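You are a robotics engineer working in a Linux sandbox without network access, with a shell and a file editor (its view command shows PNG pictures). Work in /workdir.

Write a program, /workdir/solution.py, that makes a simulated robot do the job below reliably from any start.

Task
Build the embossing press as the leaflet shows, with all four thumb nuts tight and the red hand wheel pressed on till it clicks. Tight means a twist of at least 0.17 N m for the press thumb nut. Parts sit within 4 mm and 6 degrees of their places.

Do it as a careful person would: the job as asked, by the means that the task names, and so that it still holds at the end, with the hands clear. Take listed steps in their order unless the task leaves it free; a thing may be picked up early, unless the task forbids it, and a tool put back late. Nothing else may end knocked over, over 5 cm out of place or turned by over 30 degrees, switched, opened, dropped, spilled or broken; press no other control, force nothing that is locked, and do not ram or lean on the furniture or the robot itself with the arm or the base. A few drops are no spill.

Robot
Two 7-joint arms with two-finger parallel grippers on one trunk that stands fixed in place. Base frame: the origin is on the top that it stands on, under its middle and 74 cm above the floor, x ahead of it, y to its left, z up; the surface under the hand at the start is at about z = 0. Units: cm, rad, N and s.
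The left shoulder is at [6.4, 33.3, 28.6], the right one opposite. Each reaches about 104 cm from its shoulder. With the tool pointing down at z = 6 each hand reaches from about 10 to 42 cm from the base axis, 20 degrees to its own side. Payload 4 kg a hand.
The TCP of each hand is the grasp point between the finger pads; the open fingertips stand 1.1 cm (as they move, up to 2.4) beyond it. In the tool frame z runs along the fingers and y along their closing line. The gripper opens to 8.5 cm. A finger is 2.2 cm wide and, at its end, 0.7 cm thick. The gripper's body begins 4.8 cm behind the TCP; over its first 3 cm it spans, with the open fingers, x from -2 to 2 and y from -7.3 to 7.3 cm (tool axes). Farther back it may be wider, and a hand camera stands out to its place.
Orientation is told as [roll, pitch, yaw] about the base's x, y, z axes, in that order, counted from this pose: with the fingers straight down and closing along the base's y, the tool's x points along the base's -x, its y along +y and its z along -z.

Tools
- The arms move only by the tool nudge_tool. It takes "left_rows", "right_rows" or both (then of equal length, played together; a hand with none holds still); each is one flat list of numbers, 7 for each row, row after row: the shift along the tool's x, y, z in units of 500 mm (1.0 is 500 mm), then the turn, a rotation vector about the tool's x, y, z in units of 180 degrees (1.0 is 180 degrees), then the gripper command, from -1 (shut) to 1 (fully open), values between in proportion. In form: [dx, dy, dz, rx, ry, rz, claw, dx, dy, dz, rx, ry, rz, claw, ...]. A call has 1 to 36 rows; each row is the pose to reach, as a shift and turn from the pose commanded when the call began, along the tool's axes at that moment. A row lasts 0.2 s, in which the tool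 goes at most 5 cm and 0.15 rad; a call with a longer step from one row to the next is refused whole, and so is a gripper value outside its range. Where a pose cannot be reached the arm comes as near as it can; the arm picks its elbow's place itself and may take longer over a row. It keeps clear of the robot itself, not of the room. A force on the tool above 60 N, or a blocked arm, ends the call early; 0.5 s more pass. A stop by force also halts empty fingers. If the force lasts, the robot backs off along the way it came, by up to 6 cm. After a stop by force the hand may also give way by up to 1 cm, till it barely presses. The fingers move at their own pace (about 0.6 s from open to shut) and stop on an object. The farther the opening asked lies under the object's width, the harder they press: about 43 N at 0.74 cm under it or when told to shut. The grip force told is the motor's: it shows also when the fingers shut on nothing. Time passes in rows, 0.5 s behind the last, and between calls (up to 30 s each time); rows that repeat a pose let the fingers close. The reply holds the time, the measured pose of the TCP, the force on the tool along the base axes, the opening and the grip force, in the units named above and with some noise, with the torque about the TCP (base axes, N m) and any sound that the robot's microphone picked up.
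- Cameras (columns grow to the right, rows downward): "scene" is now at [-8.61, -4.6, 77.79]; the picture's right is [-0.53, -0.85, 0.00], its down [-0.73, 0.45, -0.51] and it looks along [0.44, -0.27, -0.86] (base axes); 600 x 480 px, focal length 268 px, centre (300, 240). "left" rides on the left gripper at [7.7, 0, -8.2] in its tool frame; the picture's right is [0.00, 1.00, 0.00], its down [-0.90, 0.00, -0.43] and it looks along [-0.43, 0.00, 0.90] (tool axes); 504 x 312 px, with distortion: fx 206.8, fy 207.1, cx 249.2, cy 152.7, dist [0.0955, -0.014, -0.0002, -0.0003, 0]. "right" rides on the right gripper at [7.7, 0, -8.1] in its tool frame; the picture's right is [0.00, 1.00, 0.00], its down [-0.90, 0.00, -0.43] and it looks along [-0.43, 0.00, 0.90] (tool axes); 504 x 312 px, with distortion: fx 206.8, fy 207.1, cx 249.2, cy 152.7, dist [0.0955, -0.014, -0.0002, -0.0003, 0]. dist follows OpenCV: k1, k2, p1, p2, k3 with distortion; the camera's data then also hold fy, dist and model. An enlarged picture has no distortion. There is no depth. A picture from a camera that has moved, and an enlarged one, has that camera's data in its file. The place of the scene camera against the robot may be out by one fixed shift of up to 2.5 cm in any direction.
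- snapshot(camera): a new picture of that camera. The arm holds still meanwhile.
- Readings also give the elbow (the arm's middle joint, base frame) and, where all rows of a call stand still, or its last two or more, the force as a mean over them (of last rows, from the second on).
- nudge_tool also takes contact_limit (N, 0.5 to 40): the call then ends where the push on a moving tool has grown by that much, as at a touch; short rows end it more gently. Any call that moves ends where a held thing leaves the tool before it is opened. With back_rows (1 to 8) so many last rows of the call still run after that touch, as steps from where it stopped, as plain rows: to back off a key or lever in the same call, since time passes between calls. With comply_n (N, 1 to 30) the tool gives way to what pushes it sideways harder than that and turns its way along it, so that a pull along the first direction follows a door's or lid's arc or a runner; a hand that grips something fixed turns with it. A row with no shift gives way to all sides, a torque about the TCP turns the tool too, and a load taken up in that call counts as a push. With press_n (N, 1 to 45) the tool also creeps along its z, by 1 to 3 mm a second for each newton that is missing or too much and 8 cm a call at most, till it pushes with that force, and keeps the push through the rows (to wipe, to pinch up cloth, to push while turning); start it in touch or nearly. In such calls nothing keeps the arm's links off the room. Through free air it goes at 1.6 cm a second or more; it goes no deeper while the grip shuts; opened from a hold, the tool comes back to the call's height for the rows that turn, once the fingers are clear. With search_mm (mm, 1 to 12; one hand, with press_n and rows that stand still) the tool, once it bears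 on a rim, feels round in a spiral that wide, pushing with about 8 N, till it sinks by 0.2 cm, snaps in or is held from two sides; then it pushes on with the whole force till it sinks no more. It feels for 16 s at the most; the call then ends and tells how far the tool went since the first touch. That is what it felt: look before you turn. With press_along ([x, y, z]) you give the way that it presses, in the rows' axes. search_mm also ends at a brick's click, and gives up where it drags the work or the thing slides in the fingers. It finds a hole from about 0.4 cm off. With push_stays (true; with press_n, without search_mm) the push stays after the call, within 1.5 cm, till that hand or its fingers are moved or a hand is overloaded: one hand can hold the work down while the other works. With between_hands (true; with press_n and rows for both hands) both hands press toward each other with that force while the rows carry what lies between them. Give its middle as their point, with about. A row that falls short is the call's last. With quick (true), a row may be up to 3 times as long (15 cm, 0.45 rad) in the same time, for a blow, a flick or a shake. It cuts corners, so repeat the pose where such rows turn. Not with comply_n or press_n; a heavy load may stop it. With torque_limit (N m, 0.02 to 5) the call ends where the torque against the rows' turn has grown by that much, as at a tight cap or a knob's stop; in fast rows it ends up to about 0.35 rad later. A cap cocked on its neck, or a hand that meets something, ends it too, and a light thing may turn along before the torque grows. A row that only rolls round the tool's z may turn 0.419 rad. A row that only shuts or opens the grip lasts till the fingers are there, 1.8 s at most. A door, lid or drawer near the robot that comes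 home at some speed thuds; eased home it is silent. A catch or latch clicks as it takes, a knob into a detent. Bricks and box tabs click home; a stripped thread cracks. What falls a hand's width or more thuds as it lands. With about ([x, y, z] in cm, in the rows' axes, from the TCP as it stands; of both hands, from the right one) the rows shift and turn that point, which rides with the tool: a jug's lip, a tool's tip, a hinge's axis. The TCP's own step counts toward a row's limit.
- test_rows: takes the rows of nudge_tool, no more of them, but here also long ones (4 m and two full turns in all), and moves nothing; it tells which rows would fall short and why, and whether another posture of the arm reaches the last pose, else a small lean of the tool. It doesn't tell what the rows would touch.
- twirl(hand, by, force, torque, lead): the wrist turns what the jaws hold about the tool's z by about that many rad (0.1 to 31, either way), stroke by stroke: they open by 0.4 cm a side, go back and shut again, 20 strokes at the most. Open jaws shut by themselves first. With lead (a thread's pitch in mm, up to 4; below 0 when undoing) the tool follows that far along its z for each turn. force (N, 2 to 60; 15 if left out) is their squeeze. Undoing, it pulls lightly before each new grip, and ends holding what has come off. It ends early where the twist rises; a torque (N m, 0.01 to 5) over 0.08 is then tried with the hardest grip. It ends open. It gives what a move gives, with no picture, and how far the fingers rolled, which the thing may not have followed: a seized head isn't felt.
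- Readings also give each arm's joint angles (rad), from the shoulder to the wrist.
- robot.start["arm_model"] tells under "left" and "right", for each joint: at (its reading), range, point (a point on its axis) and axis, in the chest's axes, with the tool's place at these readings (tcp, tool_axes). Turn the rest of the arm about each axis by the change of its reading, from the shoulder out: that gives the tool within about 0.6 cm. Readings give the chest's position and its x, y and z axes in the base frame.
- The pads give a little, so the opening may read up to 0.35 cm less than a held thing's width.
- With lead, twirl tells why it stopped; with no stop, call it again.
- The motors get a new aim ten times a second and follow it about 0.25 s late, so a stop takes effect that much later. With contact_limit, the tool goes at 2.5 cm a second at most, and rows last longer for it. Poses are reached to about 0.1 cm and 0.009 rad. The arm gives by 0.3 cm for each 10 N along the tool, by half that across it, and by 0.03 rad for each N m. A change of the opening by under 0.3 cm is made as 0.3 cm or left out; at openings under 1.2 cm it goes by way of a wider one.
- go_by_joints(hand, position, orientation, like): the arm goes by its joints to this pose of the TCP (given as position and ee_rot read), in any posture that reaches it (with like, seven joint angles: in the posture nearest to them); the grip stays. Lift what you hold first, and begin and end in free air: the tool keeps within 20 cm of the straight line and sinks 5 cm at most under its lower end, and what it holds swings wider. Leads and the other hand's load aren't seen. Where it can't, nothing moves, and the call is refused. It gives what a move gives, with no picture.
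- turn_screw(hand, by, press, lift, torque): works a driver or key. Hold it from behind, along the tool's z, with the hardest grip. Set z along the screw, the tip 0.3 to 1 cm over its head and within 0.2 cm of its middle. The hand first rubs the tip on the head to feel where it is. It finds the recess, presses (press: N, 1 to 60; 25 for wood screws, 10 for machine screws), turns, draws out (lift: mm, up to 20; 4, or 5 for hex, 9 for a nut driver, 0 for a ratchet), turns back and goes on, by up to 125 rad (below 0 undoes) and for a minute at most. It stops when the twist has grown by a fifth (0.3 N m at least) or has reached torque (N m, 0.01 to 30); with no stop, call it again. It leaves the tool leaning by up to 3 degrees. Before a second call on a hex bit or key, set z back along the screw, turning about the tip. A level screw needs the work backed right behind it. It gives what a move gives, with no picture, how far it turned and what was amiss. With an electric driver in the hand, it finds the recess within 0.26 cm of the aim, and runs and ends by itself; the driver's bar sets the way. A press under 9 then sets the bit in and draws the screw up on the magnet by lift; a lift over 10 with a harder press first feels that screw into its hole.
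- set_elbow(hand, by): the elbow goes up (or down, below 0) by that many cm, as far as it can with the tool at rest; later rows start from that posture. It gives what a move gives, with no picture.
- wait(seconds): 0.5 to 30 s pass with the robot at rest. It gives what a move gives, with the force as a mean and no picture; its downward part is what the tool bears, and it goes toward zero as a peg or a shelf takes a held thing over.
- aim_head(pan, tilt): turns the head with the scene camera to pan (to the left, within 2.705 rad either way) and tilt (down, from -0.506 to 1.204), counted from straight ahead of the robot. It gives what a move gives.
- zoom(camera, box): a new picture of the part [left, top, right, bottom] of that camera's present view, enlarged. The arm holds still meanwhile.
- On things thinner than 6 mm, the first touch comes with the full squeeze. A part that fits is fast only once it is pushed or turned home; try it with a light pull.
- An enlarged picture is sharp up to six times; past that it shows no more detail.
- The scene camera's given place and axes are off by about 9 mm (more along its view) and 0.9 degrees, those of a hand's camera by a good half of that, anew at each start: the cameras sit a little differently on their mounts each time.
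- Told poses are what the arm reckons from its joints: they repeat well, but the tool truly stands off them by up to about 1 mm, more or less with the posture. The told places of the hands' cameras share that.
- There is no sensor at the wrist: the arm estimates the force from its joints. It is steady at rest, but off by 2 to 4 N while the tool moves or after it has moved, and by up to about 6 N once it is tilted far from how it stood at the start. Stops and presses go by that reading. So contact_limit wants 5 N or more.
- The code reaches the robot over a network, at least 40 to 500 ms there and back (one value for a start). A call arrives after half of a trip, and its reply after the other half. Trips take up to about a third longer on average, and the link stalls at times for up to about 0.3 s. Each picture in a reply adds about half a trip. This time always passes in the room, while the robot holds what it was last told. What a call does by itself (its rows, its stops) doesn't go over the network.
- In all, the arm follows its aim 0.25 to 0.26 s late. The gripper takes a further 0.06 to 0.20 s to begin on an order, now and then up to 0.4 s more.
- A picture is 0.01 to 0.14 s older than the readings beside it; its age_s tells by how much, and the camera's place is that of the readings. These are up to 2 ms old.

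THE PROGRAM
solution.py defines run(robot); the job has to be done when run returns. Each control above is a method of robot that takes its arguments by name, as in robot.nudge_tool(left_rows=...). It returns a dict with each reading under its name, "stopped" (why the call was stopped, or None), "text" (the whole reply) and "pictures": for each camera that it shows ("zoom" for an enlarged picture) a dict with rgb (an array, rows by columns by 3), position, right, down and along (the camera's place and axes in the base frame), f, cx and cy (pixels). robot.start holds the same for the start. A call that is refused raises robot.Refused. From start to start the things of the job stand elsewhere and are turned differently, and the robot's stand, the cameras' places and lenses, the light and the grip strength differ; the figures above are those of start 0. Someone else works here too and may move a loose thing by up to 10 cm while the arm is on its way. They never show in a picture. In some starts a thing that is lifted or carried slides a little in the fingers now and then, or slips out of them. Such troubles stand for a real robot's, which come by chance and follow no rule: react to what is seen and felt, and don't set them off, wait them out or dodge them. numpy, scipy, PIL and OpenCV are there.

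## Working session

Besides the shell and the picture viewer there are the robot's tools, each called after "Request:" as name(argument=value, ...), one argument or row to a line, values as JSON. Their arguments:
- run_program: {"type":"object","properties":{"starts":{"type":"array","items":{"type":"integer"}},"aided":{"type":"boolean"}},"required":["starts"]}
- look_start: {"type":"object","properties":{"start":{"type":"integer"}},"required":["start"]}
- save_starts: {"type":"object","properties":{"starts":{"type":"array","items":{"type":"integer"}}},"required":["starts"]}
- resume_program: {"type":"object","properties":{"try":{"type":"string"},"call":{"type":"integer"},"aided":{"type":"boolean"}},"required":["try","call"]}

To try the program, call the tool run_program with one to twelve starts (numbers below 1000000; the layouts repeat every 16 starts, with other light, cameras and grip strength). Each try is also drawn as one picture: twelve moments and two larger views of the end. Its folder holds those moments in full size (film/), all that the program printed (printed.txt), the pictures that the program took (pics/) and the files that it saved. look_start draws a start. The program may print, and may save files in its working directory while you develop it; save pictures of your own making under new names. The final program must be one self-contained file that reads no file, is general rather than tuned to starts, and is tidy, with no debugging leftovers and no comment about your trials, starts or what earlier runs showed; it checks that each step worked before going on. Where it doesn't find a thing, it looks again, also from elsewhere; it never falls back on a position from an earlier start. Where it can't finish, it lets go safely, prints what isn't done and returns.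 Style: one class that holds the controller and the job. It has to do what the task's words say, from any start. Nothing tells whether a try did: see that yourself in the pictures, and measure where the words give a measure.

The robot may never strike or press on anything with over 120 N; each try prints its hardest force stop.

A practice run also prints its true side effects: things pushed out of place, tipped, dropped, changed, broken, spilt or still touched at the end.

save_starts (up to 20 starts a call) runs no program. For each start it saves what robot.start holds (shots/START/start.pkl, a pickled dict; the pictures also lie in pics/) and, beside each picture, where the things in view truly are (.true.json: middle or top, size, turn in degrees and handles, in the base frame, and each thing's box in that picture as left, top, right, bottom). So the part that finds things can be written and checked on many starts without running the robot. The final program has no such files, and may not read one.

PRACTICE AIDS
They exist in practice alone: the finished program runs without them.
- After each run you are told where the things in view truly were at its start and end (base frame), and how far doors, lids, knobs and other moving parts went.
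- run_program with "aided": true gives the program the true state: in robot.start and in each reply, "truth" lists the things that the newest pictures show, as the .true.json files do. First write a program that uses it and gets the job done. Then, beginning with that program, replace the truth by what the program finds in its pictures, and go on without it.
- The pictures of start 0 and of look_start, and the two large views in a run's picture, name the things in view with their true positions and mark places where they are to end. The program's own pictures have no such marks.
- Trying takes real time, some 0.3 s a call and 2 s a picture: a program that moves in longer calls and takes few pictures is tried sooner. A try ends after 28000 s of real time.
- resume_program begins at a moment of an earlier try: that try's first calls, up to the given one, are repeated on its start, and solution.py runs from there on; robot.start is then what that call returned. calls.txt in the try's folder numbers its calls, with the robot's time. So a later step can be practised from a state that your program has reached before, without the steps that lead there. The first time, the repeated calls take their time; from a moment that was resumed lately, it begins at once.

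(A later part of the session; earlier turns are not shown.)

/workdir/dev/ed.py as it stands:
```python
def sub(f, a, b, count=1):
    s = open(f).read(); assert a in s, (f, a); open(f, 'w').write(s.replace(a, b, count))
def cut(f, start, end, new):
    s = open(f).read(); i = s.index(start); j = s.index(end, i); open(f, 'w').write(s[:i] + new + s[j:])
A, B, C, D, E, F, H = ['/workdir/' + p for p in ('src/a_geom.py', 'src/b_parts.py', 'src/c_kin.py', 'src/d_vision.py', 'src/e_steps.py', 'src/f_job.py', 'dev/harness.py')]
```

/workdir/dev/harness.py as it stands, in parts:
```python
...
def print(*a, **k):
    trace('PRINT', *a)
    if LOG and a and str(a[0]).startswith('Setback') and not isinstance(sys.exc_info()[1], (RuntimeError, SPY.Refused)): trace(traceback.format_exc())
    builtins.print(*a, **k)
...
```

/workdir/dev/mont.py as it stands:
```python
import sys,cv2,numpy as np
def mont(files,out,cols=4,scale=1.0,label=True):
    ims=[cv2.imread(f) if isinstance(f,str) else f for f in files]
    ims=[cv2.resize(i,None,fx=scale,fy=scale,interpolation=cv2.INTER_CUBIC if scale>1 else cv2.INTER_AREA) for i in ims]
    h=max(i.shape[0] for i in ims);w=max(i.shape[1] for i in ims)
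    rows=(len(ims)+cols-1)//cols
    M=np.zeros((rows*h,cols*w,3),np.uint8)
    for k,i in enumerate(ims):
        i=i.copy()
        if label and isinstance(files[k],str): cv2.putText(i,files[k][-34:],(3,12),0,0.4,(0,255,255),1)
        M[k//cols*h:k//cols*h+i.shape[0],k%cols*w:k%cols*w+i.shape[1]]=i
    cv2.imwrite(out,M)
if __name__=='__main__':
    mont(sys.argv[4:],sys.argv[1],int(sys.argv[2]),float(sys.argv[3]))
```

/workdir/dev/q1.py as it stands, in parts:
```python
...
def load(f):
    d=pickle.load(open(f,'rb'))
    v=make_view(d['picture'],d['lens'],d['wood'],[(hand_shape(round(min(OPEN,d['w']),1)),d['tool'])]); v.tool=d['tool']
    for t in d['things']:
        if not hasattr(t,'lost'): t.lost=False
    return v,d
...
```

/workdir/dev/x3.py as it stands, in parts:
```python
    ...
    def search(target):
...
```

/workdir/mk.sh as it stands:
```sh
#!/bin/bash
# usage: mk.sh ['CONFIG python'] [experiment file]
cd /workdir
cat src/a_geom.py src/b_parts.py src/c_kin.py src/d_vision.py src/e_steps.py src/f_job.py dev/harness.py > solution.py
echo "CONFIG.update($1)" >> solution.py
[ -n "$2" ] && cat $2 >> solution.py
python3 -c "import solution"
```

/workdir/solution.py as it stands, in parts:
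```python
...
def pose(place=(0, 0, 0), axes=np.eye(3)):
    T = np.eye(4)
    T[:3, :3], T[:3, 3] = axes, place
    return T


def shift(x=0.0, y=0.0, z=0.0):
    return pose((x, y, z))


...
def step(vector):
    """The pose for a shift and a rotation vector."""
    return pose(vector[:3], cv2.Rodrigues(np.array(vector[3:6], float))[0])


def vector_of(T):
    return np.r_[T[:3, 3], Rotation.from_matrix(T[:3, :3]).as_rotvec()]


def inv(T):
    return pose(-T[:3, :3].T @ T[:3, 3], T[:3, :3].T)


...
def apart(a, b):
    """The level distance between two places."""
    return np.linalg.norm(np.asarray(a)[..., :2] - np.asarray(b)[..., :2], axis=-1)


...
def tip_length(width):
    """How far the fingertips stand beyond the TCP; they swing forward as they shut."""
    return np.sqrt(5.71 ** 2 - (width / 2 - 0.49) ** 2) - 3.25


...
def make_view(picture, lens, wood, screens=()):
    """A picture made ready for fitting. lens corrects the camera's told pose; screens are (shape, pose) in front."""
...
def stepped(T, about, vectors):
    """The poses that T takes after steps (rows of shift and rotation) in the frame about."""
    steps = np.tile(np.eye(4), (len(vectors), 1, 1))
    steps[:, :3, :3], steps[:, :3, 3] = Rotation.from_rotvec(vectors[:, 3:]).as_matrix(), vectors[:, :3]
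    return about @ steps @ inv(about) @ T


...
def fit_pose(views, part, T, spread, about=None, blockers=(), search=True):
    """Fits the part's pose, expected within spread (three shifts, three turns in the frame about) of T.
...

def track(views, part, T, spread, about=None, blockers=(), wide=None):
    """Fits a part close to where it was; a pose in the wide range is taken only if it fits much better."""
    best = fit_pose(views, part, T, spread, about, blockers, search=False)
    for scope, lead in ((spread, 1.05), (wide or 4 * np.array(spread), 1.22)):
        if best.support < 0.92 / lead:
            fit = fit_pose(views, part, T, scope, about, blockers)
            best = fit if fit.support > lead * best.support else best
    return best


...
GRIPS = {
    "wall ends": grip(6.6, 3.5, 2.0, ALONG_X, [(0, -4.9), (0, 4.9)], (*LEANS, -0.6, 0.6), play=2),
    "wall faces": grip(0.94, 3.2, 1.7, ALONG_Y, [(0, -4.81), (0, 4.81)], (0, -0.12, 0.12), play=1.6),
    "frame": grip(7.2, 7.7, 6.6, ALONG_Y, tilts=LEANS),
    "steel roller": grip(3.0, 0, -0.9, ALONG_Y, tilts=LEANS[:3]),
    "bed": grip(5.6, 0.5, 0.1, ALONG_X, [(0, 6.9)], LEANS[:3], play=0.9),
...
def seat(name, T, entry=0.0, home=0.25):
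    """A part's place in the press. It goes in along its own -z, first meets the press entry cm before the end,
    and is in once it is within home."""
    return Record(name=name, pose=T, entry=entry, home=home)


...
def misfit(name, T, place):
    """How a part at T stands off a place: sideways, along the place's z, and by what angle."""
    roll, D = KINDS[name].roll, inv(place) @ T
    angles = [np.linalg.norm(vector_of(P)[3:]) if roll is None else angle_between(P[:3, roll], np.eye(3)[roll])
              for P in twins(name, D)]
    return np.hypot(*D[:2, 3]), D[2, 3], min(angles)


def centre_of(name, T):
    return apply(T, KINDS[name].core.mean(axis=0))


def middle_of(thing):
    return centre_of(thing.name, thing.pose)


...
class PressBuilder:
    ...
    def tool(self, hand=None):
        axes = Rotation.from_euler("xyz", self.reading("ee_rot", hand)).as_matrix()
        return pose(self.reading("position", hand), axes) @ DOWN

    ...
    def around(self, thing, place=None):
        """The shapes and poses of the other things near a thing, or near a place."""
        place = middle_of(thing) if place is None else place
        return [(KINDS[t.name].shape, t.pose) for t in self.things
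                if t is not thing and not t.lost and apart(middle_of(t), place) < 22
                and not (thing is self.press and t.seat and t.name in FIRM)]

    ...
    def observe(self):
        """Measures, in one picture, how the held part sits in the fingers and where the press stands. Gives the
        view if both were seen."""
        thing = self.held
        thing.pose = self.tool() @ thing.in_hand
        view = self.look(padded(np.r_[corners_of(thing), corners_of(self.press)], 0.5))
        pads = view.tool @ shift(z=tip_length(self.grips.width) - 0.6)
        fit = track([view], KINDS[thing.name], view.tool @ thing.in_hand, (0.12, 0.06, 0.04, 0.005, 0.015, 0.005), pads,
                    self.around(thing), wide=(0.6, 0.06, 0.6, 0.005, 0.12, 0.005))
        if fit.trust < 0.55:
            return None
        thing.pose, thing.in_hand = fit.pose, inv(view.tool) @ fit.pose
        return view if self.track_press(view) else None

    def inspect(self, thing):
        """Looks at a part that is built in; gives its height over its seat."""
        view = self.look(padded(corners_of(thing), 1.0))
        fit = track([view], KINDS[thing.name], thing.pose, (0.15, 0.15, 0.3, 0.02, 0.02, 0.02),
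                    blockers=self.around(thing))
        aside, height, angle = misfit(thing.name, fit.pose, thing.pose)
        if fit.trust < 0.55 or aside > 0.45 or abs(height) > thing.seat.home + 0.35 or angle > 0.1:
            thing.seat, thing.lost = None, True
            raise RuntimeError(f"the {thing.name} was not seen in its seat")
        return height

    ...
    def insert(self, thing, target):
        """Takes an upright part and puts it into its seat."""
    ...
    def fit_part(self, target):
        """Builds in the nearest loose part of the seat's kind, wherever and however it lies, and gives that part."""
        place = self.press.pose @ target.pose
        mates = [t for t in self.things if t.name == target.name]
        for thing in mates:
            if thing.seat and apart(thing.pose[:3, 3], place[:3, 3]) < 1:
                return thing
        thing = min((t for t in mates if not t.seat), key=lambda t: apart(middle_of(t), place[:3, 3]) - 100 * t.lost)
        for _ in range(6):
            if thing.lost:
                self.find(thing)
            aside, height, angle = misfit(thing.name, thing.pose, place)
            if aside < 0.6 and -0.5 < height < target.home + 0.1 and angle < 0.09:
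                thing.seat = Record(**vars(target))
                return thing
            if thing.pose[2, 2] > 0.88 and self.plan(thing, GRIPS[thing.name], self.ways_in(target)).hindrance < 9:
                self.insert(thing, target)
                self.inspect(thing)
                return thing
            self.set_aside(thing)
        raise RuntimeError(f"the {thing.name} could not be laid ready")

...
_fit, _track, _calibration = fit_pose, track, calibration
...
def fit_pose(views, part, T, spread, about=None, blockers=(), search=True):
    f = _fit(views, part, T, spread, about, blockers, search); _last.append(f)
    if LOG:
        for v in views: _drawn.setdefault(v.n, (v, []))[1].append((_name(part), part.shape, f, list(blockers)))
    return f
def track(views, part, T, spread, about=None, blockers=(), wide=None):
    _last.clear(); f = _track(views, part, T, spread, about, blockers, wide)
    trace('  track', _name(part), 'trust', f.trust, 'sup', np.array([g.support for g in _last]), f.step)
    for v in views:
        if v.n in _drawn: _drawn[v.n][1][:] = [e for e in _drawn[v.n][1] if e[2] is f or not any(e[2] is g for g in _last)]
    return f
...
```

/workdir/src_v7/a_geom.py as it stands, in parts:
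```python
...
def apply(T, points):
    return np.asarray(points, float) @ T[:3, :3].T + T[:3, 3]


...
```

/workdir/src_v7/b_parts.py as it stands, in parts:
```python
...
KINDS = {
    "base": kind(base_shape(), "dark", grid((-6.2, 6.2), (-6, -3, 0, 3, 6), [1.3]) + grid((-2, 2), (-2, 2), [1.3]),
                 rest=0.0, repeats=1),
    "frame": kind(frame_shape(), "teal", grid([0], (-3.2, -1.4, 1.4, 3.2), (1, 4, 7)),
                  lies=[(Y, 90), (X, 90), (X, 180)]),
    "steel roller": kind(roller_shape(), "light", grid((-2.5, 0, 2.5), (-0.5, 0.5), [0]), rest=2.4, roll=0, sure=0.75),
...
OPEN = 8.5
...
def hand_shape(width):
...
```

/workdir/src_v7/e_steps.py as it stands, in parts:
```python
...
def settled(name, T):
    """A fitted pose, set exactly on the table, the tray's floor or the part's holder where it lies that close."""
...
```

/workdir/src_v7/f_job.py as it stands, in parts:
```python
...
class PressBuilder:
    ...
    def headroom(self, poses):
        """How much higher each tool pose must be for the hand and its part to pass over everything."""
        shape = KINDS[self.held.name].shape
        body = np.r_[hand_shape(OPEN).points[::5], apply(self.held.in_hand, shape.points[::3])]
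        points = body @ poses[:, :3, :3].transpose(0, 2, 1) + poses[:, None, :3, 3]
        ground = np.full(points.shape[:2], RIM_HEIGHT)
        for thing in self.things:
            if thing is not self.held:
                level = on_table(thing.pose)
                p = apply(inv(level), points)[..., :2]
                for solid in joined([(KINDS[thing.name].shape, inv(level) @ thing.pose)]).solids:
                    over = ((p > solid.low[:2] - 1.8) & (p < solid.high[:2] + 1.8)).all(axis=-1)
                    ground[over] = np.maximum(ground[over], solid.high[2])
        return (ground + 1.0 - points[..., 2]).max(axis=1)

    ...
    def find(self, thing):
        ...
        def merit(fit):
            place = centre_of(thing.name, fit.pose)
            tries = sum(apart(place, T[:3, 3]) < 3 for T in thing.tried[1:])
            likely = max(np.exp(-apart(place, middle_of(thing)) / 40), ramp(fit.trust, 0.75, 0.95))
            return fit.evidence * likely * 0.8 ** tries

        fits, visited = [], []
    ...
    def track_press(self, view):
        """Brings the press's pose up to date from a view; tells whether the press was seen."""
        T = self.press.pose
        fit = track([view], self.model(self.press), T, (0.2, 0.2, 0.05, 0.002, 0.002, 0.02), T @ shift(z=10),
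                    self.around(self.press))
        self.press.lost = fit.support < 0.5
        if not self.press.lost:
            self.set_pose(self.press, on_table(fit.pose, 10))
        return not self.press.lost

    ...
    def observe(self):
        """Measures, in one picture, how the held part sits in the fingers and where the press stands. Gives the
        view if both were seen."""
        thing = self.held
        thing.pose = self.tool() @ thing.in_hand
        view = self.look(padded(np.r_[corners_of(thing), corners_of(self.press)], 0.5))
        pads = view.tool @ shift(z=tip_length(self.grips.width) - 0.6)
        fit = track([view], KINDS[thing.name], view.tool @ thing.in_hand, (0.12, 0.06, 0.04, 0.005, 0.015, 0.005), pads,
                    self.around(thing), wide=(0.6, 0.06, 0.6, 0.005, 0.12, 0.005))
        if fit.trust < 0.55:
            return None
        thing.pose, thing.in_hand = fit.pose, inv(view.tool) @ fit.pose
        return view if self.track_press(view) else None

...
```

```bash
cd /workdir/runs; python3 - <<'E'
import glob,re,collections,numpy as np
rows=[]
for f in sorted(glob.glob('0[234]*_start*/log.txt')):
    if int(f[:3])<30: continue
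    for l in open(f):
        m=re.search(r'track press trust ([\d.]+) sup \[(.*?)\] \[(.*)\]',l)
        if m:
            s=list(map(float,m[2].split())); v=np.array(list(map(float,m[3].split())))
            rows.append((max(s),np.hypot(*v[:2]),v[5],f[:-8],l.split()[0]))
print(len(rows))
for r in sorted(rows)[:16]: print('low  %.2f %.2f %.2f'%r[:3],*r[3:])
for r in sorted(rows,key=lambda r:-r[1])[:16]: print('far  %.2f %.2f %.2f'%r[:3],*r[3:])
E
```

```text
806
low  0.16 0.45 -0.02 035_start96 114
low  0.19 1.93 -0.01 035_start94 424
low  0.20 2.45 -0.20 037_start94 424
low  0.25 0.44 0.01 035_start92 295
low  0.30 2.12 -0.12 036_start95 289
low  0.32 0.05 -0.00 035_start91 285
low  0.32 1.99 -0.12 035_start95 289
low  0.35 1.08 -0.01 035_start93 230
low  0.55 3.16 -0.08 043_start124 217
low  0.71 0.01 -0.00 042_start112 189
low  0.73 0.01 0.00 030_start83 397
low  0.73 0.05 -0.00 043_start120 200
low  0.74 0.00 0.00 043_start113 203
low  0.74 0.01 0.00 030_start86 236
low  0.74 0.02 -0.00 035_start96 284
low  0.74 0.03 -0.00 043_start109 189
far  0.55 3.16 -0.08 043_start124 217
far  0.20 2.45 -0.20 037_start94 424
far  0.30 2.12 -0.12 036_start95 289
far  0.32 1.99 -0.12 035_start95 289
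far  0.19 1.93 -0.01 035_start94 424
far  0.35 1.08 -0.01 035_start93 230
far  0.83 0.79 -0.00 043_start124 274
far  0.16 0.45 -0.02 035_start96 114
far  0.25 0.44 0.01 035_start92 295
far  0.87 0.28 -0.00 042_start112 108
far  0.86 0.19 0.00 043_start124 163
far  0.87 0.16 -0.01 033_start81 618
far  0.83 0.16 0.00 035_start92 195
far  0.83 0.15 -0.00 043_start123 244
far  0.80 0.14 0.00 042_start116 178
far  0.87 0.14 -0.00 030_start86 125
```

```bash
cd /workdir; cat > dev/p17.py <<'E'
from ed import *
sub(F, '''        """How much higher each tool pose must be for the hand and its part to pass over everything."""
        shape = KINDS[self.held.name].shape
        body = np.r_[hand_shape(OPEN).points[::5], apply(self.held.in_hand, shape.points[::3])]
        points = body @ poses[:, :3, :3].transpose(0, 2, 1) + poses[:, None, :3, 3]
''', '''        """How much higher each tool pose must be for the hand and its part, which may sag, to pass over everything."""
        hand, part = hand_shape(OPEN).points[::5], apply(self.held.in_hand, KINDS[self.held.name].shape.points[::3])
        sag = np.r_[np.zeros(len(hand)), 0.2 * np.abs(part[:, 0])]
        points = np.r_[hand, part] @ poses[:, :3, :3].transpose(0, 2, 1) + poses[:, None, :3, 3]
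''')
sub(F, "return (ground + 1.0 - points[..., 2]).max(axis=1)", "return (ground + 1.2 + sag - points[..., 2]).max(axis=1)")
sub(F, "self.press.lost = fit.support < 0.5", "self.press.lost = fit.support < 0.62")
sub(F, '''        if fit.trust < 0.55:
            return None
''', '''        if fit.trust < 0.55:
            self.press.lost = True
            return None
''')
sub(F, '''            return fit.evidence * likely * 0.8 ** tries
''', '''            fallen_untouched = self.station is None and settled(thing.name, fit.pose)[2, 2] < 0.9
            return fit.evidence * likely * 0.8 ** tries * (0.25 if fallen_untouched else 1)
''')
E
PYTHONPATH=dev python3 dev/p17.py; grep -n "def carry" -A18 src/f_job.py; grep -n "def ways_in" -A8 src/f_job.py
```

```text
159:    def carry(self, goal):
160-        """Brings the held part to a tool pose, no higher than the things on the way ask for."""
161-        thing, start = self.held, self.tool()
162-        if self.glide(1.5 * Z, pace=0.5, contact_limit=13):
163-            self.move(start, pace=0.5)
164-            thing.lost = True
165-            self.let_go(6 * Z)
166-            raise RuntimeError(f"the {thing.name} is stuck")
167-        for poses in [] if self.press.lost else routes(self.tool(), goal):
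168-            needed, k = poses[:, 2, 3] + self.headroom(poses), np.arange(len(poses))
169-            poses[:, 2, 3] = (needed - 2.5 * np.maximum(np.abs(k[:, None] - k) - 1, 0)).max(axis=1)
170-            if leeway(self.arm, self.reading("joint angles"), poses) > 0.05:
171-                first = 0 if poses[0, 2, 3] > self.tool()[2, 3] else 1
172-                self.follow(along([self.tool(), *poses[first:], goal], 3.0) + [goal])
173-                return
174-        self.travel(goal)
175-
176-    # ------------------------------------------------------------ seeing
177-
620:    def ways_in(self, target):
621-        """For each way round that a part fits its seat: its pose where the way in begins, and in the seat."""
622-        top = target.entry + 1.5
623-        if target.name != "wheel":
624-            top = max(top, PRESS_HEIGHT + 0.6 - target.pose[2, 3] - KINDS[target.name].shape.corners[:, 2].min())
625-        return [[T @ shift(z=top), T] for T in twins(target.name, self.press.pose @ target.pose)]
626-
627-    def insert(self, thing, target):
628-        """Takes an upright part and puts it into its seat."""
```

```bash
cd /workdir; ls runs/043_start118/state_00*; ./mk.sh "keep=True,more=0,resume=['/workdir/runs/043_start124/state_0174.pkl','/workdir/runs/043_start118/state_0024.pkl']"
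```

```text
runs/043_start118/state_0000.pkl
runs/043_start118/state_0024.pkl
runs/043_start118/state_0068.pkl
```

Request:
resume_program(
  try="043_start118",
  call=24,
)

```text
start 118: the program ran to its end; ended at 154 s after 45 calls; force stops 0; side effects: none; picture: runs/044_start118/film.png
truly, at the start (base frame, cm): embossing press base middle [27.0, -36.4, 6.3], turned -101.0 degrees; teal side frame middle [22.7, -73.3, 5.0], turned 93.0 degrees; orange pressure block middle [19.6, -60.5, 1.7], turned 93.0 degrees; teal side frame middle [22.4, -67.8, 5.0], turned 93.0 degrees; orange pressure block middle [25.0, -60.2, 1.7], turned 93.0 degrees; steel roller middle [31.8, -65.4, 2.4], turned 108.0 degrees; black drive roller middle [39.3, -64.9, 2.4], turned -97.0 degrees; white press bed middle [33.5, -19.2, 1.9], turned 96.0 degrees; brass star die middle [38.2, -11.4, 1.6], turned 96.0 degrees; teal top plate middle [19.2, -17.3, 2.1], turned 96.0 degrees; press thumb nut middle [16.6, -6.2, 1.3], turned 96.0 degrees; press thumb nut middle [22.4, -5.7, 1.3], turned 96.0 degrees; press thumb nut middle [28.1, -5.1, 1.3], turned 96.0 degrees; press thumb nut middle [33.9, -4.5, 1.3], turned 96.0 degrees; red hand wheel middle [29.7, -11.6, 1.7], turned 96.0 degrees; press roller tray middle [30.8, -65.4, 0.9], turned 93.0 degrees
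truly, at the end (base frame, cm): embossing press base middle [27.0, -36.4, 6.3], turned -101.0 degrees; teal side frame middle [22.7, -73.3, 5.0], turned 93.0 degrees; teal side frame middle [22.4, -67.8, 5.0], turned 93.0 degrees; black drive roller middle [39.3, -64.9, 2.4], turned -97.0 degrees; white press bed middle [33.5, -19.2, 1.9], turned 96.0 degrees; brass star die middle [38.2, -11.4, 1.6], turned 96.0 degrees; teal top plate middle [19.2, -17.3, 2.1], turned 96.0 degrees; press thumb nut middle [16.6, -6.2, 1.3], turned 96.0 degrees; press thumb nut middle [22.4, -5.7, 1.3], turned 96.0 degrees; press thumb nut middle [28.1, -5.1, 1.3], turned 96.0 degrees; press thumb nut middle [33.9, -4.5, 1.3], turned 96.0 degrees; red hand wheel middle [29.7, -11.6, 1.7], turned 96.0 degrees; press bed tray middle [28.3, -12.9, 0.8], turned 96.0 degrees; roller handle middle [6.0, -13.9, 2.5], turned 90.0 degrees
The press is built.
```

Request:
resume_program(
  try="043_start124",
  call=174,
)

```text
start 124: the program ran to its end; ended at 500 s after 34 calls; force stops 0; side effects: none; picture: runs/045_start124/film.png
truly, at the start (base frame, cm): embossing press base middle [24.7, -39.9, 6.3], turned 32.0 degrees; teal side frame middle [19.7, -73.7, 5.0], turned 88.0 degrees; orange pressure block middle [17.6, -60.6, 1.7], turned 88.0 degrees; teal side frame middle [19.9, -68.2, 5.0], turned 88.0 degrees; orange pressure block middle [23.1, -60.8, 1.7], turned 88.0 degrees; steel roller middle [29.4, -66.5, 2.4], turned 104.0 degrees; black drive roller middle [36.9, -66.6, 2.4], turned -101.0 degrees; white press bed middle [31.1, -20.7, 1.9], turned 83.0 degrees; brass star die middle [37.5, -14.2, 1.6], turned 83.0 degrees; teal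 top plate middle [17.6, -15.7, 2.1], turned 83.0 degrees; press thumb nut middle [17.6, -4.3, 1.3], turned 83.0 degrees; press thumb nut middle [23.3, -5.0, 1.3], turned 83.0 degrees; press thumb nut middle [29.1, -5.8, 1.3], turned 83.0 degrees; press thumb nut middle [34.8, -6.5, 1.3], turned 83.0 degrees; red hand wheel middle [29.1, -12.4, 1.7], turned 83.0 degrees; press bed tray middle [27.5, -13.4, 0.8], turned 83.0 degrees
truly, at the end (base frame, cm): embossing press base middle [34.4, -41.8, 6.3], turned -107.0 degrees; teal side frame middle [33.2, -45.8, 5.8], turned 74.0 degrees; orange pressure block middle [17.6, -60.6, 1.7], turned 88.0 degrees; teal side frame middle [35.6, -37.9, 5.8], turned 73.0 degrees; orange pressure block middle [23.1, -60.8, 1.7], turned 88.0 degrees; steel roller middle [34.4, -41.7, 3.3], turned -17.0 degrees; black drive roller middle [36.9, -66.6, 2.4], turned -3.0 degrees; white press bed middle [34.6, -41.6, 5.6], turned -110.0 degrees; brass star die middle [37.5, -14.2, 1.6], turned 83.0 degrees; teal top plate middle [17.6, -15.7, 2.1], turned 83.0 degrees; press thumb nut middle [17.6, -4.3, 1.3], turned 83.0 degrees; press thumb nut middle [23.3, -5.0, 1.3], turned 83.0 degrees; press thumb nut middle [29.1, -5.8, 1.3], turned 83.0 degrees; press thumb nut middle [34.8, -6.5, 1.3], turned 83.0 degrees; red hand wheel middle [29.1, -12.4, 1.7], turned 83.0 degrees; press roller tray middle [28.4, -66.4, 0.9], turned 88.0 degrees
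The press is built.
```

```bash
cd /workdir/runs; cat 044_start118/log.txt | cut -c1-200; echo; cat 045_start124/log.txt | cut -c1-200
```

```text
  24    0.0 === 1 find the parts cpu 1
  39   78.3 survey base=0.95 wheel=1.63 top p=1.13 block=1.11 frame=1.11 bed=1.07 steel=1.05 frame=0.98 block=0.97 nut=1.22 nut=1.14 die=0.72 nut=1.00 nut=0.91 drive=0.91
  39   78.3 find die [ 5.5 -73.04  1.4  -1.24  0. ]
  45   88.3   examine die [ 5.5 -73.04  1.4  -1.24  0. ] -> [ 6.13 -72.73  1.81 -91.4  61.36] trust 0.73 ev 120
  55  116.9   examine die [ 5.97 -72.82  2.8 -86.19 90. ] -> [  5.84 -73.99  -0.52 -101.52  74.96] trust 0.73 ev 130
  68  145.4   examine die [ 38.03 -10.84  0.4  96.28  0. ] -> [ 38.21 -11.44  1.48 95.77  0. ] trust 1.02 ev 493
  68  145.4 found die [ 38.21 -11.44  1.4  95.77  0. ]
  68  145.4 station [ 36.  -36.48  0.  -96.62  0. ] 30.20 from [ 27.  -36.48  0.  -100.8   0. ]
  69  154.2 PRINT The press is built.
  69  154.2 end cpu 41 [ 27.  -36.48  0.  -100.8   0. ]

 174    0.0 === 6 fit the bed cpu 1
 178  419.8   recheck bed trust [1.02 0.26 0.57 0.26] score 1.02 [ 0.05 0.09 -0. ]
 184  431.2 take bed 5.60 (5.6) lean 11.40 radial 22.79
 188  445.0   track bed trust 0.93 sup [0.57 0.56 0.79] [ 0.63 0.04 -0.03 -0.  0.1 -0. ]
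 188  445.0   track press trust 1.12 sup [0.83 0.83] [-0.01 -0.09 -0.03 -0.  -0.  -0. ]
 192  450.1   track bed trust 0.81 sup [0.73 0.73 0.73] [-0.01 0.  0.  -0.  -0.  0. ]
 192  450.1   track press trust 1.15 sup [0.86 0.87] [-0.02 -0.03 -0.02 -0.  -0.  0. ]
 197  469.8 # nudge_tool | the right : [-0.46, -0.02, 0.01] / row 12: SANK
 198  470.8 lower bed False 1 0.43 0.42
 199  470.8   track bed trust 0.81 sup [0.59 0.59 0.79] [-0.75 0.03 0.02 -0.  0.04 -0. ]
 199  470.8   track press trust 1.22 sup [0.88] [-0.02 -0.  -0.02 -0.  -0.  -0. ]
 204  494.0 # nudge_tool | the right : [0.24, -0.24, -0.11]
 204  494.0 lower bed True 1 0.35 0.02
 207  496.9   track bed trust 0.81 sup [0.45 0.69 0.82] [-0.04 0.23 0.4  0.  0.02 -0.05]
 208  499.6 PRINT The press is built.
 208  499.6 end cpu 4 [ 34.34 -41.71  0.  -106.65  0. ]
```

```bash
cd /workdir/runs/045_start124; python3 ../../dev/mont.py /workdir/dev/m.png 2 1.2 fit_0188.jpg fit_0192.jpg fit_0199.jpg fit_0207.jpg; cd ..; python3 - <<'E'
import glob,re,collections,numpy as np
rows=collections.defaultdict(list)
for f in sorted(glob.glob('0[234]*_start*/log.txt')):
    if int(f[:3])<24: continue
    L=open(f).read().splitlines()
    for i,l in enumerate(L[:-1]):
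        m=re.search(r'lower (.+?) True',l)
        if m:
            n=re.search(r'track '+m[1]+r' trust ([\d.]+) sup \[(.*?)\] \[(.*)\]',L[i+1])
            if n:
                v=np.array(list(map(float,n[3].split())))
                rows[m[1]].append((np.hypot(*v[:2]),v[2],np.linalg.norm(v[3:]),float(n[1]),f[:-8]))
for k,v in rows.items():
    print(k,len(v))
    for j,t in enumerate(('aside','height','angle')):
        s=sorted(v,key=lambda r:-r[j]); print('  ',t,'median %.2f'%np.median([r[j] for r in v]),'min %.2f'%s[-1][j],' '.join('%.3f(%s)'%(r[j],r[4].replace('_start',':')) for r in s[:6]))
E
```

```text
frame 80
   aside median 0.07 min 0.01 0.318(024:70) 0.228(042:112) 0.177(024:70) 0.170(043:124) 0.165(030:89) 0.162(030:86)
   height median 0.01 min -0.09 0.070(030:86) 0.070(030:87) 0.070(030:89) 0.060(024:81) 0.060(030:83) 0.060(030:88)
   angle median 0.00 min 0.00 0.030(030:88) 0.020(024:70) 0.010(024:70) 0.010(026:76) 0.010(035:94) 0.010(042:110)
steel roller 38
   aside median 0.05 min 0.00 0.166(030:88) 0.122(035:92) 0.098(030:89) 0.085(042:122) 0.078(024:78) 0.072(030:85)
   height median 0.04 min -0.06 0.160(035:94) 0.150(043:117) 0.150(043:120) 0.140(030:87) 0.140(043:121) 0.140(043:124)
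   angle median 0.00 min 0.00 0.014(030:87) 0.014(043:110) 0.010(024:78) 0.010(030:86) 0.010(030:88) 0.010(030:90)
bed 39
   aside median 0.07 min 0.01 0.793(043:110) 0.233(045:124) 0.196(030:85) 0.192(043:114) 0.166(035:96) 0.163(043:124)
   height median 0.13 min 0.05 0.400(045:124) 0.330(043:110) 0.190(024:70) 0.190(030:85) 0.190(043:109) 0.190(043:124)
   angle median 0.00 min 0.00 0.059(043:110) 0.054(045:124) 0.014(043:117) 0.010(024:70) 0.010(030:85) 0.010(030:88)
die 37
   aside median 0.09 min 0.01 0.662(035:96) 0.403(035:96) 0.367(030:85) 0.350(035:95) 0.280(042:116) 0.266(030:86)
   height median 0.06 min -0.04 0.370(042:112) 0.350(043:115) 0.330(043:117) 0.320(030:85) 0.300(035:92) 0.300(042:122)
   angle median 0.02 min 0.00 0.062(035:96) 0.041(030:90) 0.041(035:93) 0.033(024:70) 0.033(030:87) 0.032(042:109)
drive roller 35
   aside median 0.05 min 0.01 0.103(043:115) 0.098(042:111) 0.092(035:94) 0.092(043:118) 0.089(042:112) 0.086(043:124)
   height median -0.01 min -0.09 0.090(042:122) 0.090(043:115) 0.080(043:121) 0.060(042:116) 0.050(043:109) 0.050(043:118)
   angle median 0.00 min 0.00 0.010(024:70) 0.010(030:83) 0.010(030:86) 0.010(030:87) 0.010(030:90) 0.010(035:93)
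block 53
   aside median 0.14 min 0.02 0.242(043:119) 0.240(043:119) 0.232(043:113) 0.210(030:86) 0.201(043:120) 0.200(043:113)
   height median 0.24 min -0.05 0.370(043:110) 0.360(043:118) 0.330(043:121) 0.320(036:95) 0.310(035:94) 0.310(043:124)
   angle median 0.01 min 0.00 0.028(035:91) 0.028(043:113) 0.024(043:119) 0.024(043:119) 0.022(035:94) 0.022(043:110)
top plate 25
   aside median 0.05 min 0.01 0.117(043:109) 0.114(030:85) 0.091(024:80) 0.081(043:121) 0.078(030:90) 0.076(030:87)
   height median -0.05 min -0.08 0.010(035:91) -0.010(043:121) -0.020(043:118) -0.020(043:120) -0.030(030:86) -0.030(043:124)
   angle median 0.01 min 0.00 0.017(043:120) 0.014(043:118) 0.010(024:80) 0.010(030:85) 0.010(030:86) 0.010(030:87)
nut 98
   aside median 0.04 min 0.00 0.258(043:123) 0.251(043:121) 0.225(043:110) 0.215(030:89) 0.163(030:85) 0.143(030:85)
   height median 0.55 min 0.33 1.000(030:85) 0.980(030:85) 0.940(043:110) 0.930(043:123) 0.920(043:121) 0.870(030:89)
   angle median 0.00 min 0.00 0.017(030:89) 0.014(030:85) 0.014(043:121) 0.014(043:123) 0.010(024:78) 0.010(024:80)
wheel 24
   aside median 0.09 min 0.02 0.153(043:120) 0.153(030:85) 0.150(024:80) 0.140(043:113) 0.136(043:109) 0.128(030:83)
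   height median 0.01 min -0.04 0.090(024:80) 0.060(035:92) 0.060(043:120) 0.050(030:86) 0.040(030:85) 0.040(030:89)
   angle median 0.00 min 0.00 0.000(024:78) 0.000(024:80) 0.000(030:83) 0.000(030:85) 0.000(030:86) 0.000(030:87)
```

View /workdir/dev/m.png

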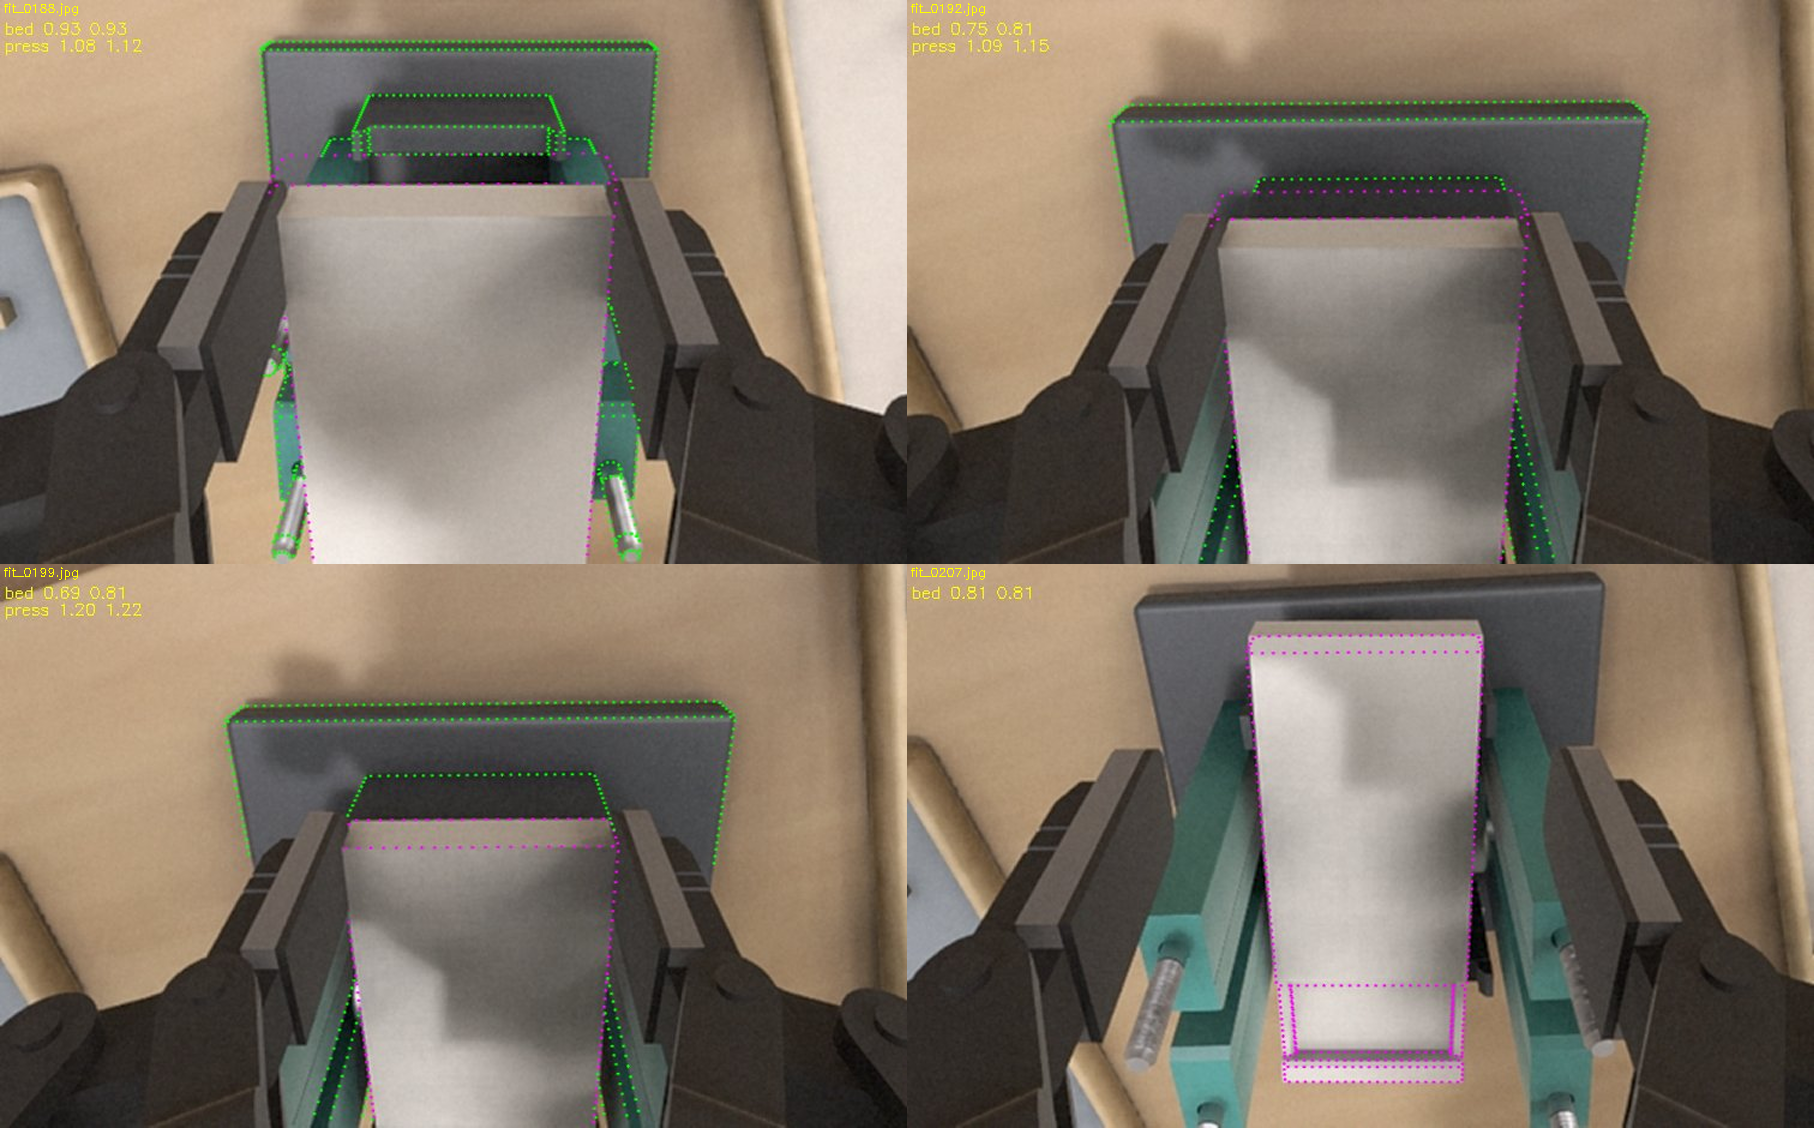

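```bash
cd /workdir; cat > dev/q26.py <<'E'
import sys,pickle; sys.path.insert(0,'/workdir')
import numpy as np, solution as S
sys.modules['__main__'].__dict__.update({k:v for k,v in vars(S).items() if not k.startswith('__')})
from solution import *
S.LOG=None
np.set_printoptions(precision=2,suppress=True,linewidth=200)
H0=None
for f in sys.argv[1:]:
    d=pickle.load(open(f,'rb')); held=d['held']
    view=make_view(d['picture'],d['lens'],d['wood'],[(hand_shape(round(d['w'],1)),d['tool'])]); tool=d['tool']
    H0=held.in_hand if H0 is None else H0
    pads=tool@shift(z=tip_length(5.6)-0.6); T=tool@H0
    bl=[(KINDS[t.name].shape,t.pose) for t in d['things'] if t is not held and apart(middle_of(t),T[:3,3])<22]
    g=np.random.default_rng(0); out=[]
    for k in range(60):
        v=np.array([0.6,0.03,0.6,0,0.1,0])*g.normal(size=6)
        fit=S._fit([view],KINDS[held.name],stepped(T,pads,v[None])[0],(0.3,0.06,0.3,0.005,0.05,0.005),pads,bl)
        out.append((fit.support,fit.trust,vector_of(inv(pads)@fit.pose@inv(T)@pads)))
    print(f); seen=[]
    for s,t,v in sorted(out,key=lambda r:-r[0]):
        if all(np.abs((v-u)*[1,1,1,8,8,8]).max()>0.15 for u in seen) and len(seen)<7: seen.append(v); print('  %.2f %.2f'%(s,t),v)
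E
python3 dev/q26.py runs/045_start124/view_0188.pkl runs/045_start124/view_0192.pkl runs/045_start124/view_0199.pkl; python3 dev/q26.py runs/043_start110/view_0186.pkl runs/043_start110/view_0190.pkl
```

```text
runs/045_start124/view_0188.pkl
  0.90 1.06 [-0.01  0.07 -0.03 -0.    0.09  0.  ]
  0.83 0.98 [ 0.4  -0.09 -0.57 -0.    0.06  0.  ]
  0.76 0.89 [ 0.55  0.06  0.06 -0.    0.09  0.  ]
  0.75 0.88 [ 0.69  0.05 -0.11 -0.    0.12 -0.  ]
  0.75 0.88 [-0.08  0.06  0.11 -0.    0.04  0.  ]
  0.74 0.87 [ 0.5   0.06  0.12 -0.    0.06  0.  ]
  0.68 0.80 [ 0.38  0.02  0.27 -0.    0.05 -0.  ]
runs/045_start124/view_0192.pkl
  0.89 0.96 [ 0.02  0.06 -0.07 -0.    0.1   0.  ]
  0.88 0.95 [-0.02  0.06 -0.   -0.    0.08  0.  ]
  0.79 0.86 [-0.06  0.06  0.09 -0.    0.05  0.  ]
  0.78 0.85 [ 0.35 -0.07 -0.5  -0.    0.08  0.  ]
  0.72 0.80 [ 0.52  0.06  0.09 -0.    0.07  0.  ]
  0.71 0.79 [ 0.6   0.05  0.   -0.    0.1   0.  ]
  0.70 0.76 [ 0.39 -0.09 -0.52 -0.    0.02  0.  ]
runs/045_start124/view_0199.pkl
  0.80 0.82 [-0.14  0.08 -0.   -0.    0.13 -0.  ]
  0.76 0.79 [-0.18  0.08  0.09 -0.    0.09 -0.  ]
  0.75 0.78 [ 0.18 -0.03 -0.43 -0.    0.11 -0.  ]
  0.73 0.77 [ 0.32 -0.1  -0.59 -0.    0.08  0.  ]
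  0.70 0.73 [-0.22  0.07  0.16 -0.    0.06 -0.  ]
  0.66 0.67 [ 0.4   0.08  0.15 -0.    0.1  -0.  ]
  0.66 0.71 [-0.23  0.03  0.24 -0.   -0.02  0.  ]
runs/043_start110/view_0186.pkl
  0.81 0.95 [ 0.04  0.05  0.27 -0.    0.06  0.  ]
  0.76 0.90 [-0.07  0.03  0.43 -0.    0.05 -0.  ]
  0.72 0.84 [ 0.71  0.03  0.41 -0.    0.03 -0.  ]
  0.71 0.83 [ 0.67  0.04  0.44 -0.    0.01  0.  ]
  0.70 0.83 [ 0.82  0.04  0.26 -0.    0.05 -0.  ]
  0.65 0.76 [-0.87  0.03  0.33 -0.    0.06 -0.  ]
  0.64 0.76 [-0.13  0.02  0.53 -0.    0.02 -0.  ]
runs/043_start110/view_0190.pkl
  0.87 0.96 [ 0.04  0.04  0.27 -0.    0.06  0.  ]
  0.86 0.96 [ 0.36 -0.11 -0.17 -0.    0.04  0.  ]
  0.83 0.92 [ 0.22 -0.07  0.02 -0.    0.04  0.  ]
  0.72 0.80 [-0.1   0.03  0.42 -0.    0.03 -0.  ]
  0.69 0.79 [-0.89  0.04  0.36 -0.    0.06  0.  ]
  0.69 0.77 [ 0.93  0.05 -0.95 -0.   -0.03  0.  ]
  0.67 0.74 [ 0.6   0.01  0.53 -0.    0.01 -0.  ]
```

```bash
cd /workdir; cat > dev/p18.py <<'E'
from ed import *
sub(D, '''def track(views, part, T, spread, about=None, blockers=(), wide=None):
    """Fits a part close to where it was; a pose in the wide range is taken only if it fits much better."""
    best = fit_pose(views, part, T, spread, about, blockers, search=False)
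    for scope, lead in ((spread, 1.05), (wide or 4 * np.array(spread), 1.22)):
''', '''def track(views, part, T, spread, about=None, blockers=(), wider=()):
    """Fits a part close to where it was; a pose in a wider range is taken only if it fits better by that lead."""
    best = fit_pose(views, part, T, spread, about, blockers, search=False)
    for scope, lead in [(spread, 1.05), *(wider or [(4 * np.array(spread), 1.22)])]:
''')
sub(F, '''        fit = track([view], KINDS[thing.name], view.tool @ thing.in_hand, (0.12, 0.06, 0.04, 0.005, 0.015, 0.005), pads,
                    self.around(thing), wide=(0.6, 0.06, 0.6, 0.005, 0.12, 0.005))
''', '''        pivoted, slid = (0.1, 0.06, 0.1, 0.005, 0.12, 0.005), (0.6, 0.06, 0.6, 0.005, 0.12, 0.005)
        fit = track([view], KINDS[thing.name], view.tool @ thing.in_hand, (0.12, 0.06, 0.04, 0.005, 0.015, 0.005), pads,
                    self.around(thing), [(pivoted, 1.1), (slid, 1.22)])
''')
sub(H, "def track(views, part, T, spread, about=None, blockers=(), wide=None):", "def track(views, part, T, spread, about=None, blockers=(), wide=()):")
sub(E, '''def centre_of(name, T):''', '''def height_in(name, T, place):
    """How high a part at T stands over a place; infinite unless it stands squarely over it."""
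    aside, height, angle = misfit(name, T, place)
    reach = np.abs(KINDS[name].shape.corners[:, :2]).max()
    return height if aside < 0.5 and angle < min(0.1, 0.25 / reach) else np.inf


def centre_of(name, T):''')
sub(F, '''        aside, height, angle = misfit(thing.name, fit.pose, thing.pose)
        if fit.trust < 0.55 or aside > 0.45 or abs(height) > thing.seat.home + 0.35 or angle > 0.1:
''', '''        height = height_in(thing.name, fit.pose, thing.pose)
        if fit.trust < 0.55 or abs(height) > thing.seat.home + 0.35:
''')
sub(F, '''            aside, height, angle = misfit(thing.name, thing.pose, place)
            if aside < 0.6 and -0.5 < height < target.home + 0.1 and angle < 0.09:
''', '''            if -0.5 < height_in(thing.name, thing.pose, place) < target.home + 0.1:
''')
E
PYTHONPATH=dev python3 dev/p18.py; ./mk.sh "keep=True"
cat > dev/q27.py <<'E'
import sys,pickle,glob; sys.path.insert(0,'/workdir')
import numpy as np, solution as S
sys.modules['__main__'].__dict__.update({k:v for k,v in vars(S).items() if not k.startswith('__')})
from solution import *
S.LOG=None; S.fit_pose=S._fit
np.set_printoptions(precision=2,suppress=True,linewidth=200)
n=0
for f in sorted(glob.glob('runs/04[235]_*/view_*.pkl'))[int(sys.argv[1])::2]:
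    d=pickle.load(open(f,'rb')); held=d['held']
    if not held: continue
    view=make_view(d['picture'],d['lens'],d['wood'],[(hand_shape(round(d['w'],1)),d['tool'])]); tool=d['tool']
    pads=tool@shift(z=tip_length(GRIPS[held.name].width)-0.6); T=tool@held.in_hand
    bl=[(KINDS[t.name].shape,t.pose) for t in d['things'] if t is not held and not t.lost and apart(middle_of(t),T[:3,3])<22]
    pivoted, slid = (0.1, 0.06, 0.1, 0.005, 0.12, 0.005), (0.6, 0.06, 0.6, 0.005, 0.12, 0.005)
    a,b=[S._track([view],KINDS[held.name],T,(0.12, 0.06, 0.04, 0.005, 0.015, 0.005),pads,bl,w) for w in ([(slid,1.22)],[(pivoted,1.1),(slid,1.22)])]
    n+=1
    if np.abs(a.step-b.step).max()>0.01 or np.abs(a.step*[1,1,1,8,8,8]).max()>0.3: print(f[5:-4].replace('/view',''),held.name,'%.2f'%a.support,a.step[[0,2,4]],'->','%.2f'%b.support,b.step[[0,2,4]],flush=True)
print(n)
E
(python3 dev/q27.py 0 > dev/o0.txt & python3 dev/q27.py 1 > dev/o1.txt; wait); cat dev/o0.txt dev/o1.txt | sort -k2,2
```

```text
164
171
043_start110_0186 bed 0.64 [0.21 0.02 0.01] -> 0.76 [0.09 0.2  0.07]
043_start124_0188 bed 0.23 [ 0.01 -0.   -0.  ] -> 0.27 [0.   0.01 0.36]
045_start124_0188 bed 0.88 [ 0.02 -0.06  0.1 ] -> 0.89 [-0.   -0.04  0.09]
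045_start124_0199 bed 0.80 [-0.73  0.01  0.03] -> 0.80 [-0.73  0.01  0.03]
043_start117_0278 block 0.89 [-0.11  0.45  0.  ] -> 0.78 [ 0.09  0.09 -0.02]
042_start110_0308 drive roller 0.71 [0.06 0.01 0.  ] -> 0.83 [0.13 0.15 0.  ]
042_start110_0312 drive roller 0.75 [0.01 0.01 0.  ] -> 0.87 [0.02 0.1  0.02]
042_start109_0098 frame 0.81 [-0.02  0.68 -0.  ] -> 0.81 [-0.02  0.68 -0.  ]
042_start109_0189 frame 0.88 [0.03 1.16 0.01] -> 0.88 [0.03 1.16 0.01]
042_start122_0130 frame 0.93 [0.04 0.59 0.  ] -> 0.93 [0.04 0.59 0.  ]
043_start109_0113 frame 0.90 [ 0.03  0.68 -0.  ] -> 0.90 [ 0.03  0.68 -0.  ]
043_start124_0128 frame 0.91 [0.26 0.56 0.  ] -> 0.91 [0.26 0.56 0.  ]
043_start118_0386 top plate 0.90 [ 0.37  0.4  -0.03] -> 0.90 [ 0.37  0.4  -0.03]
```

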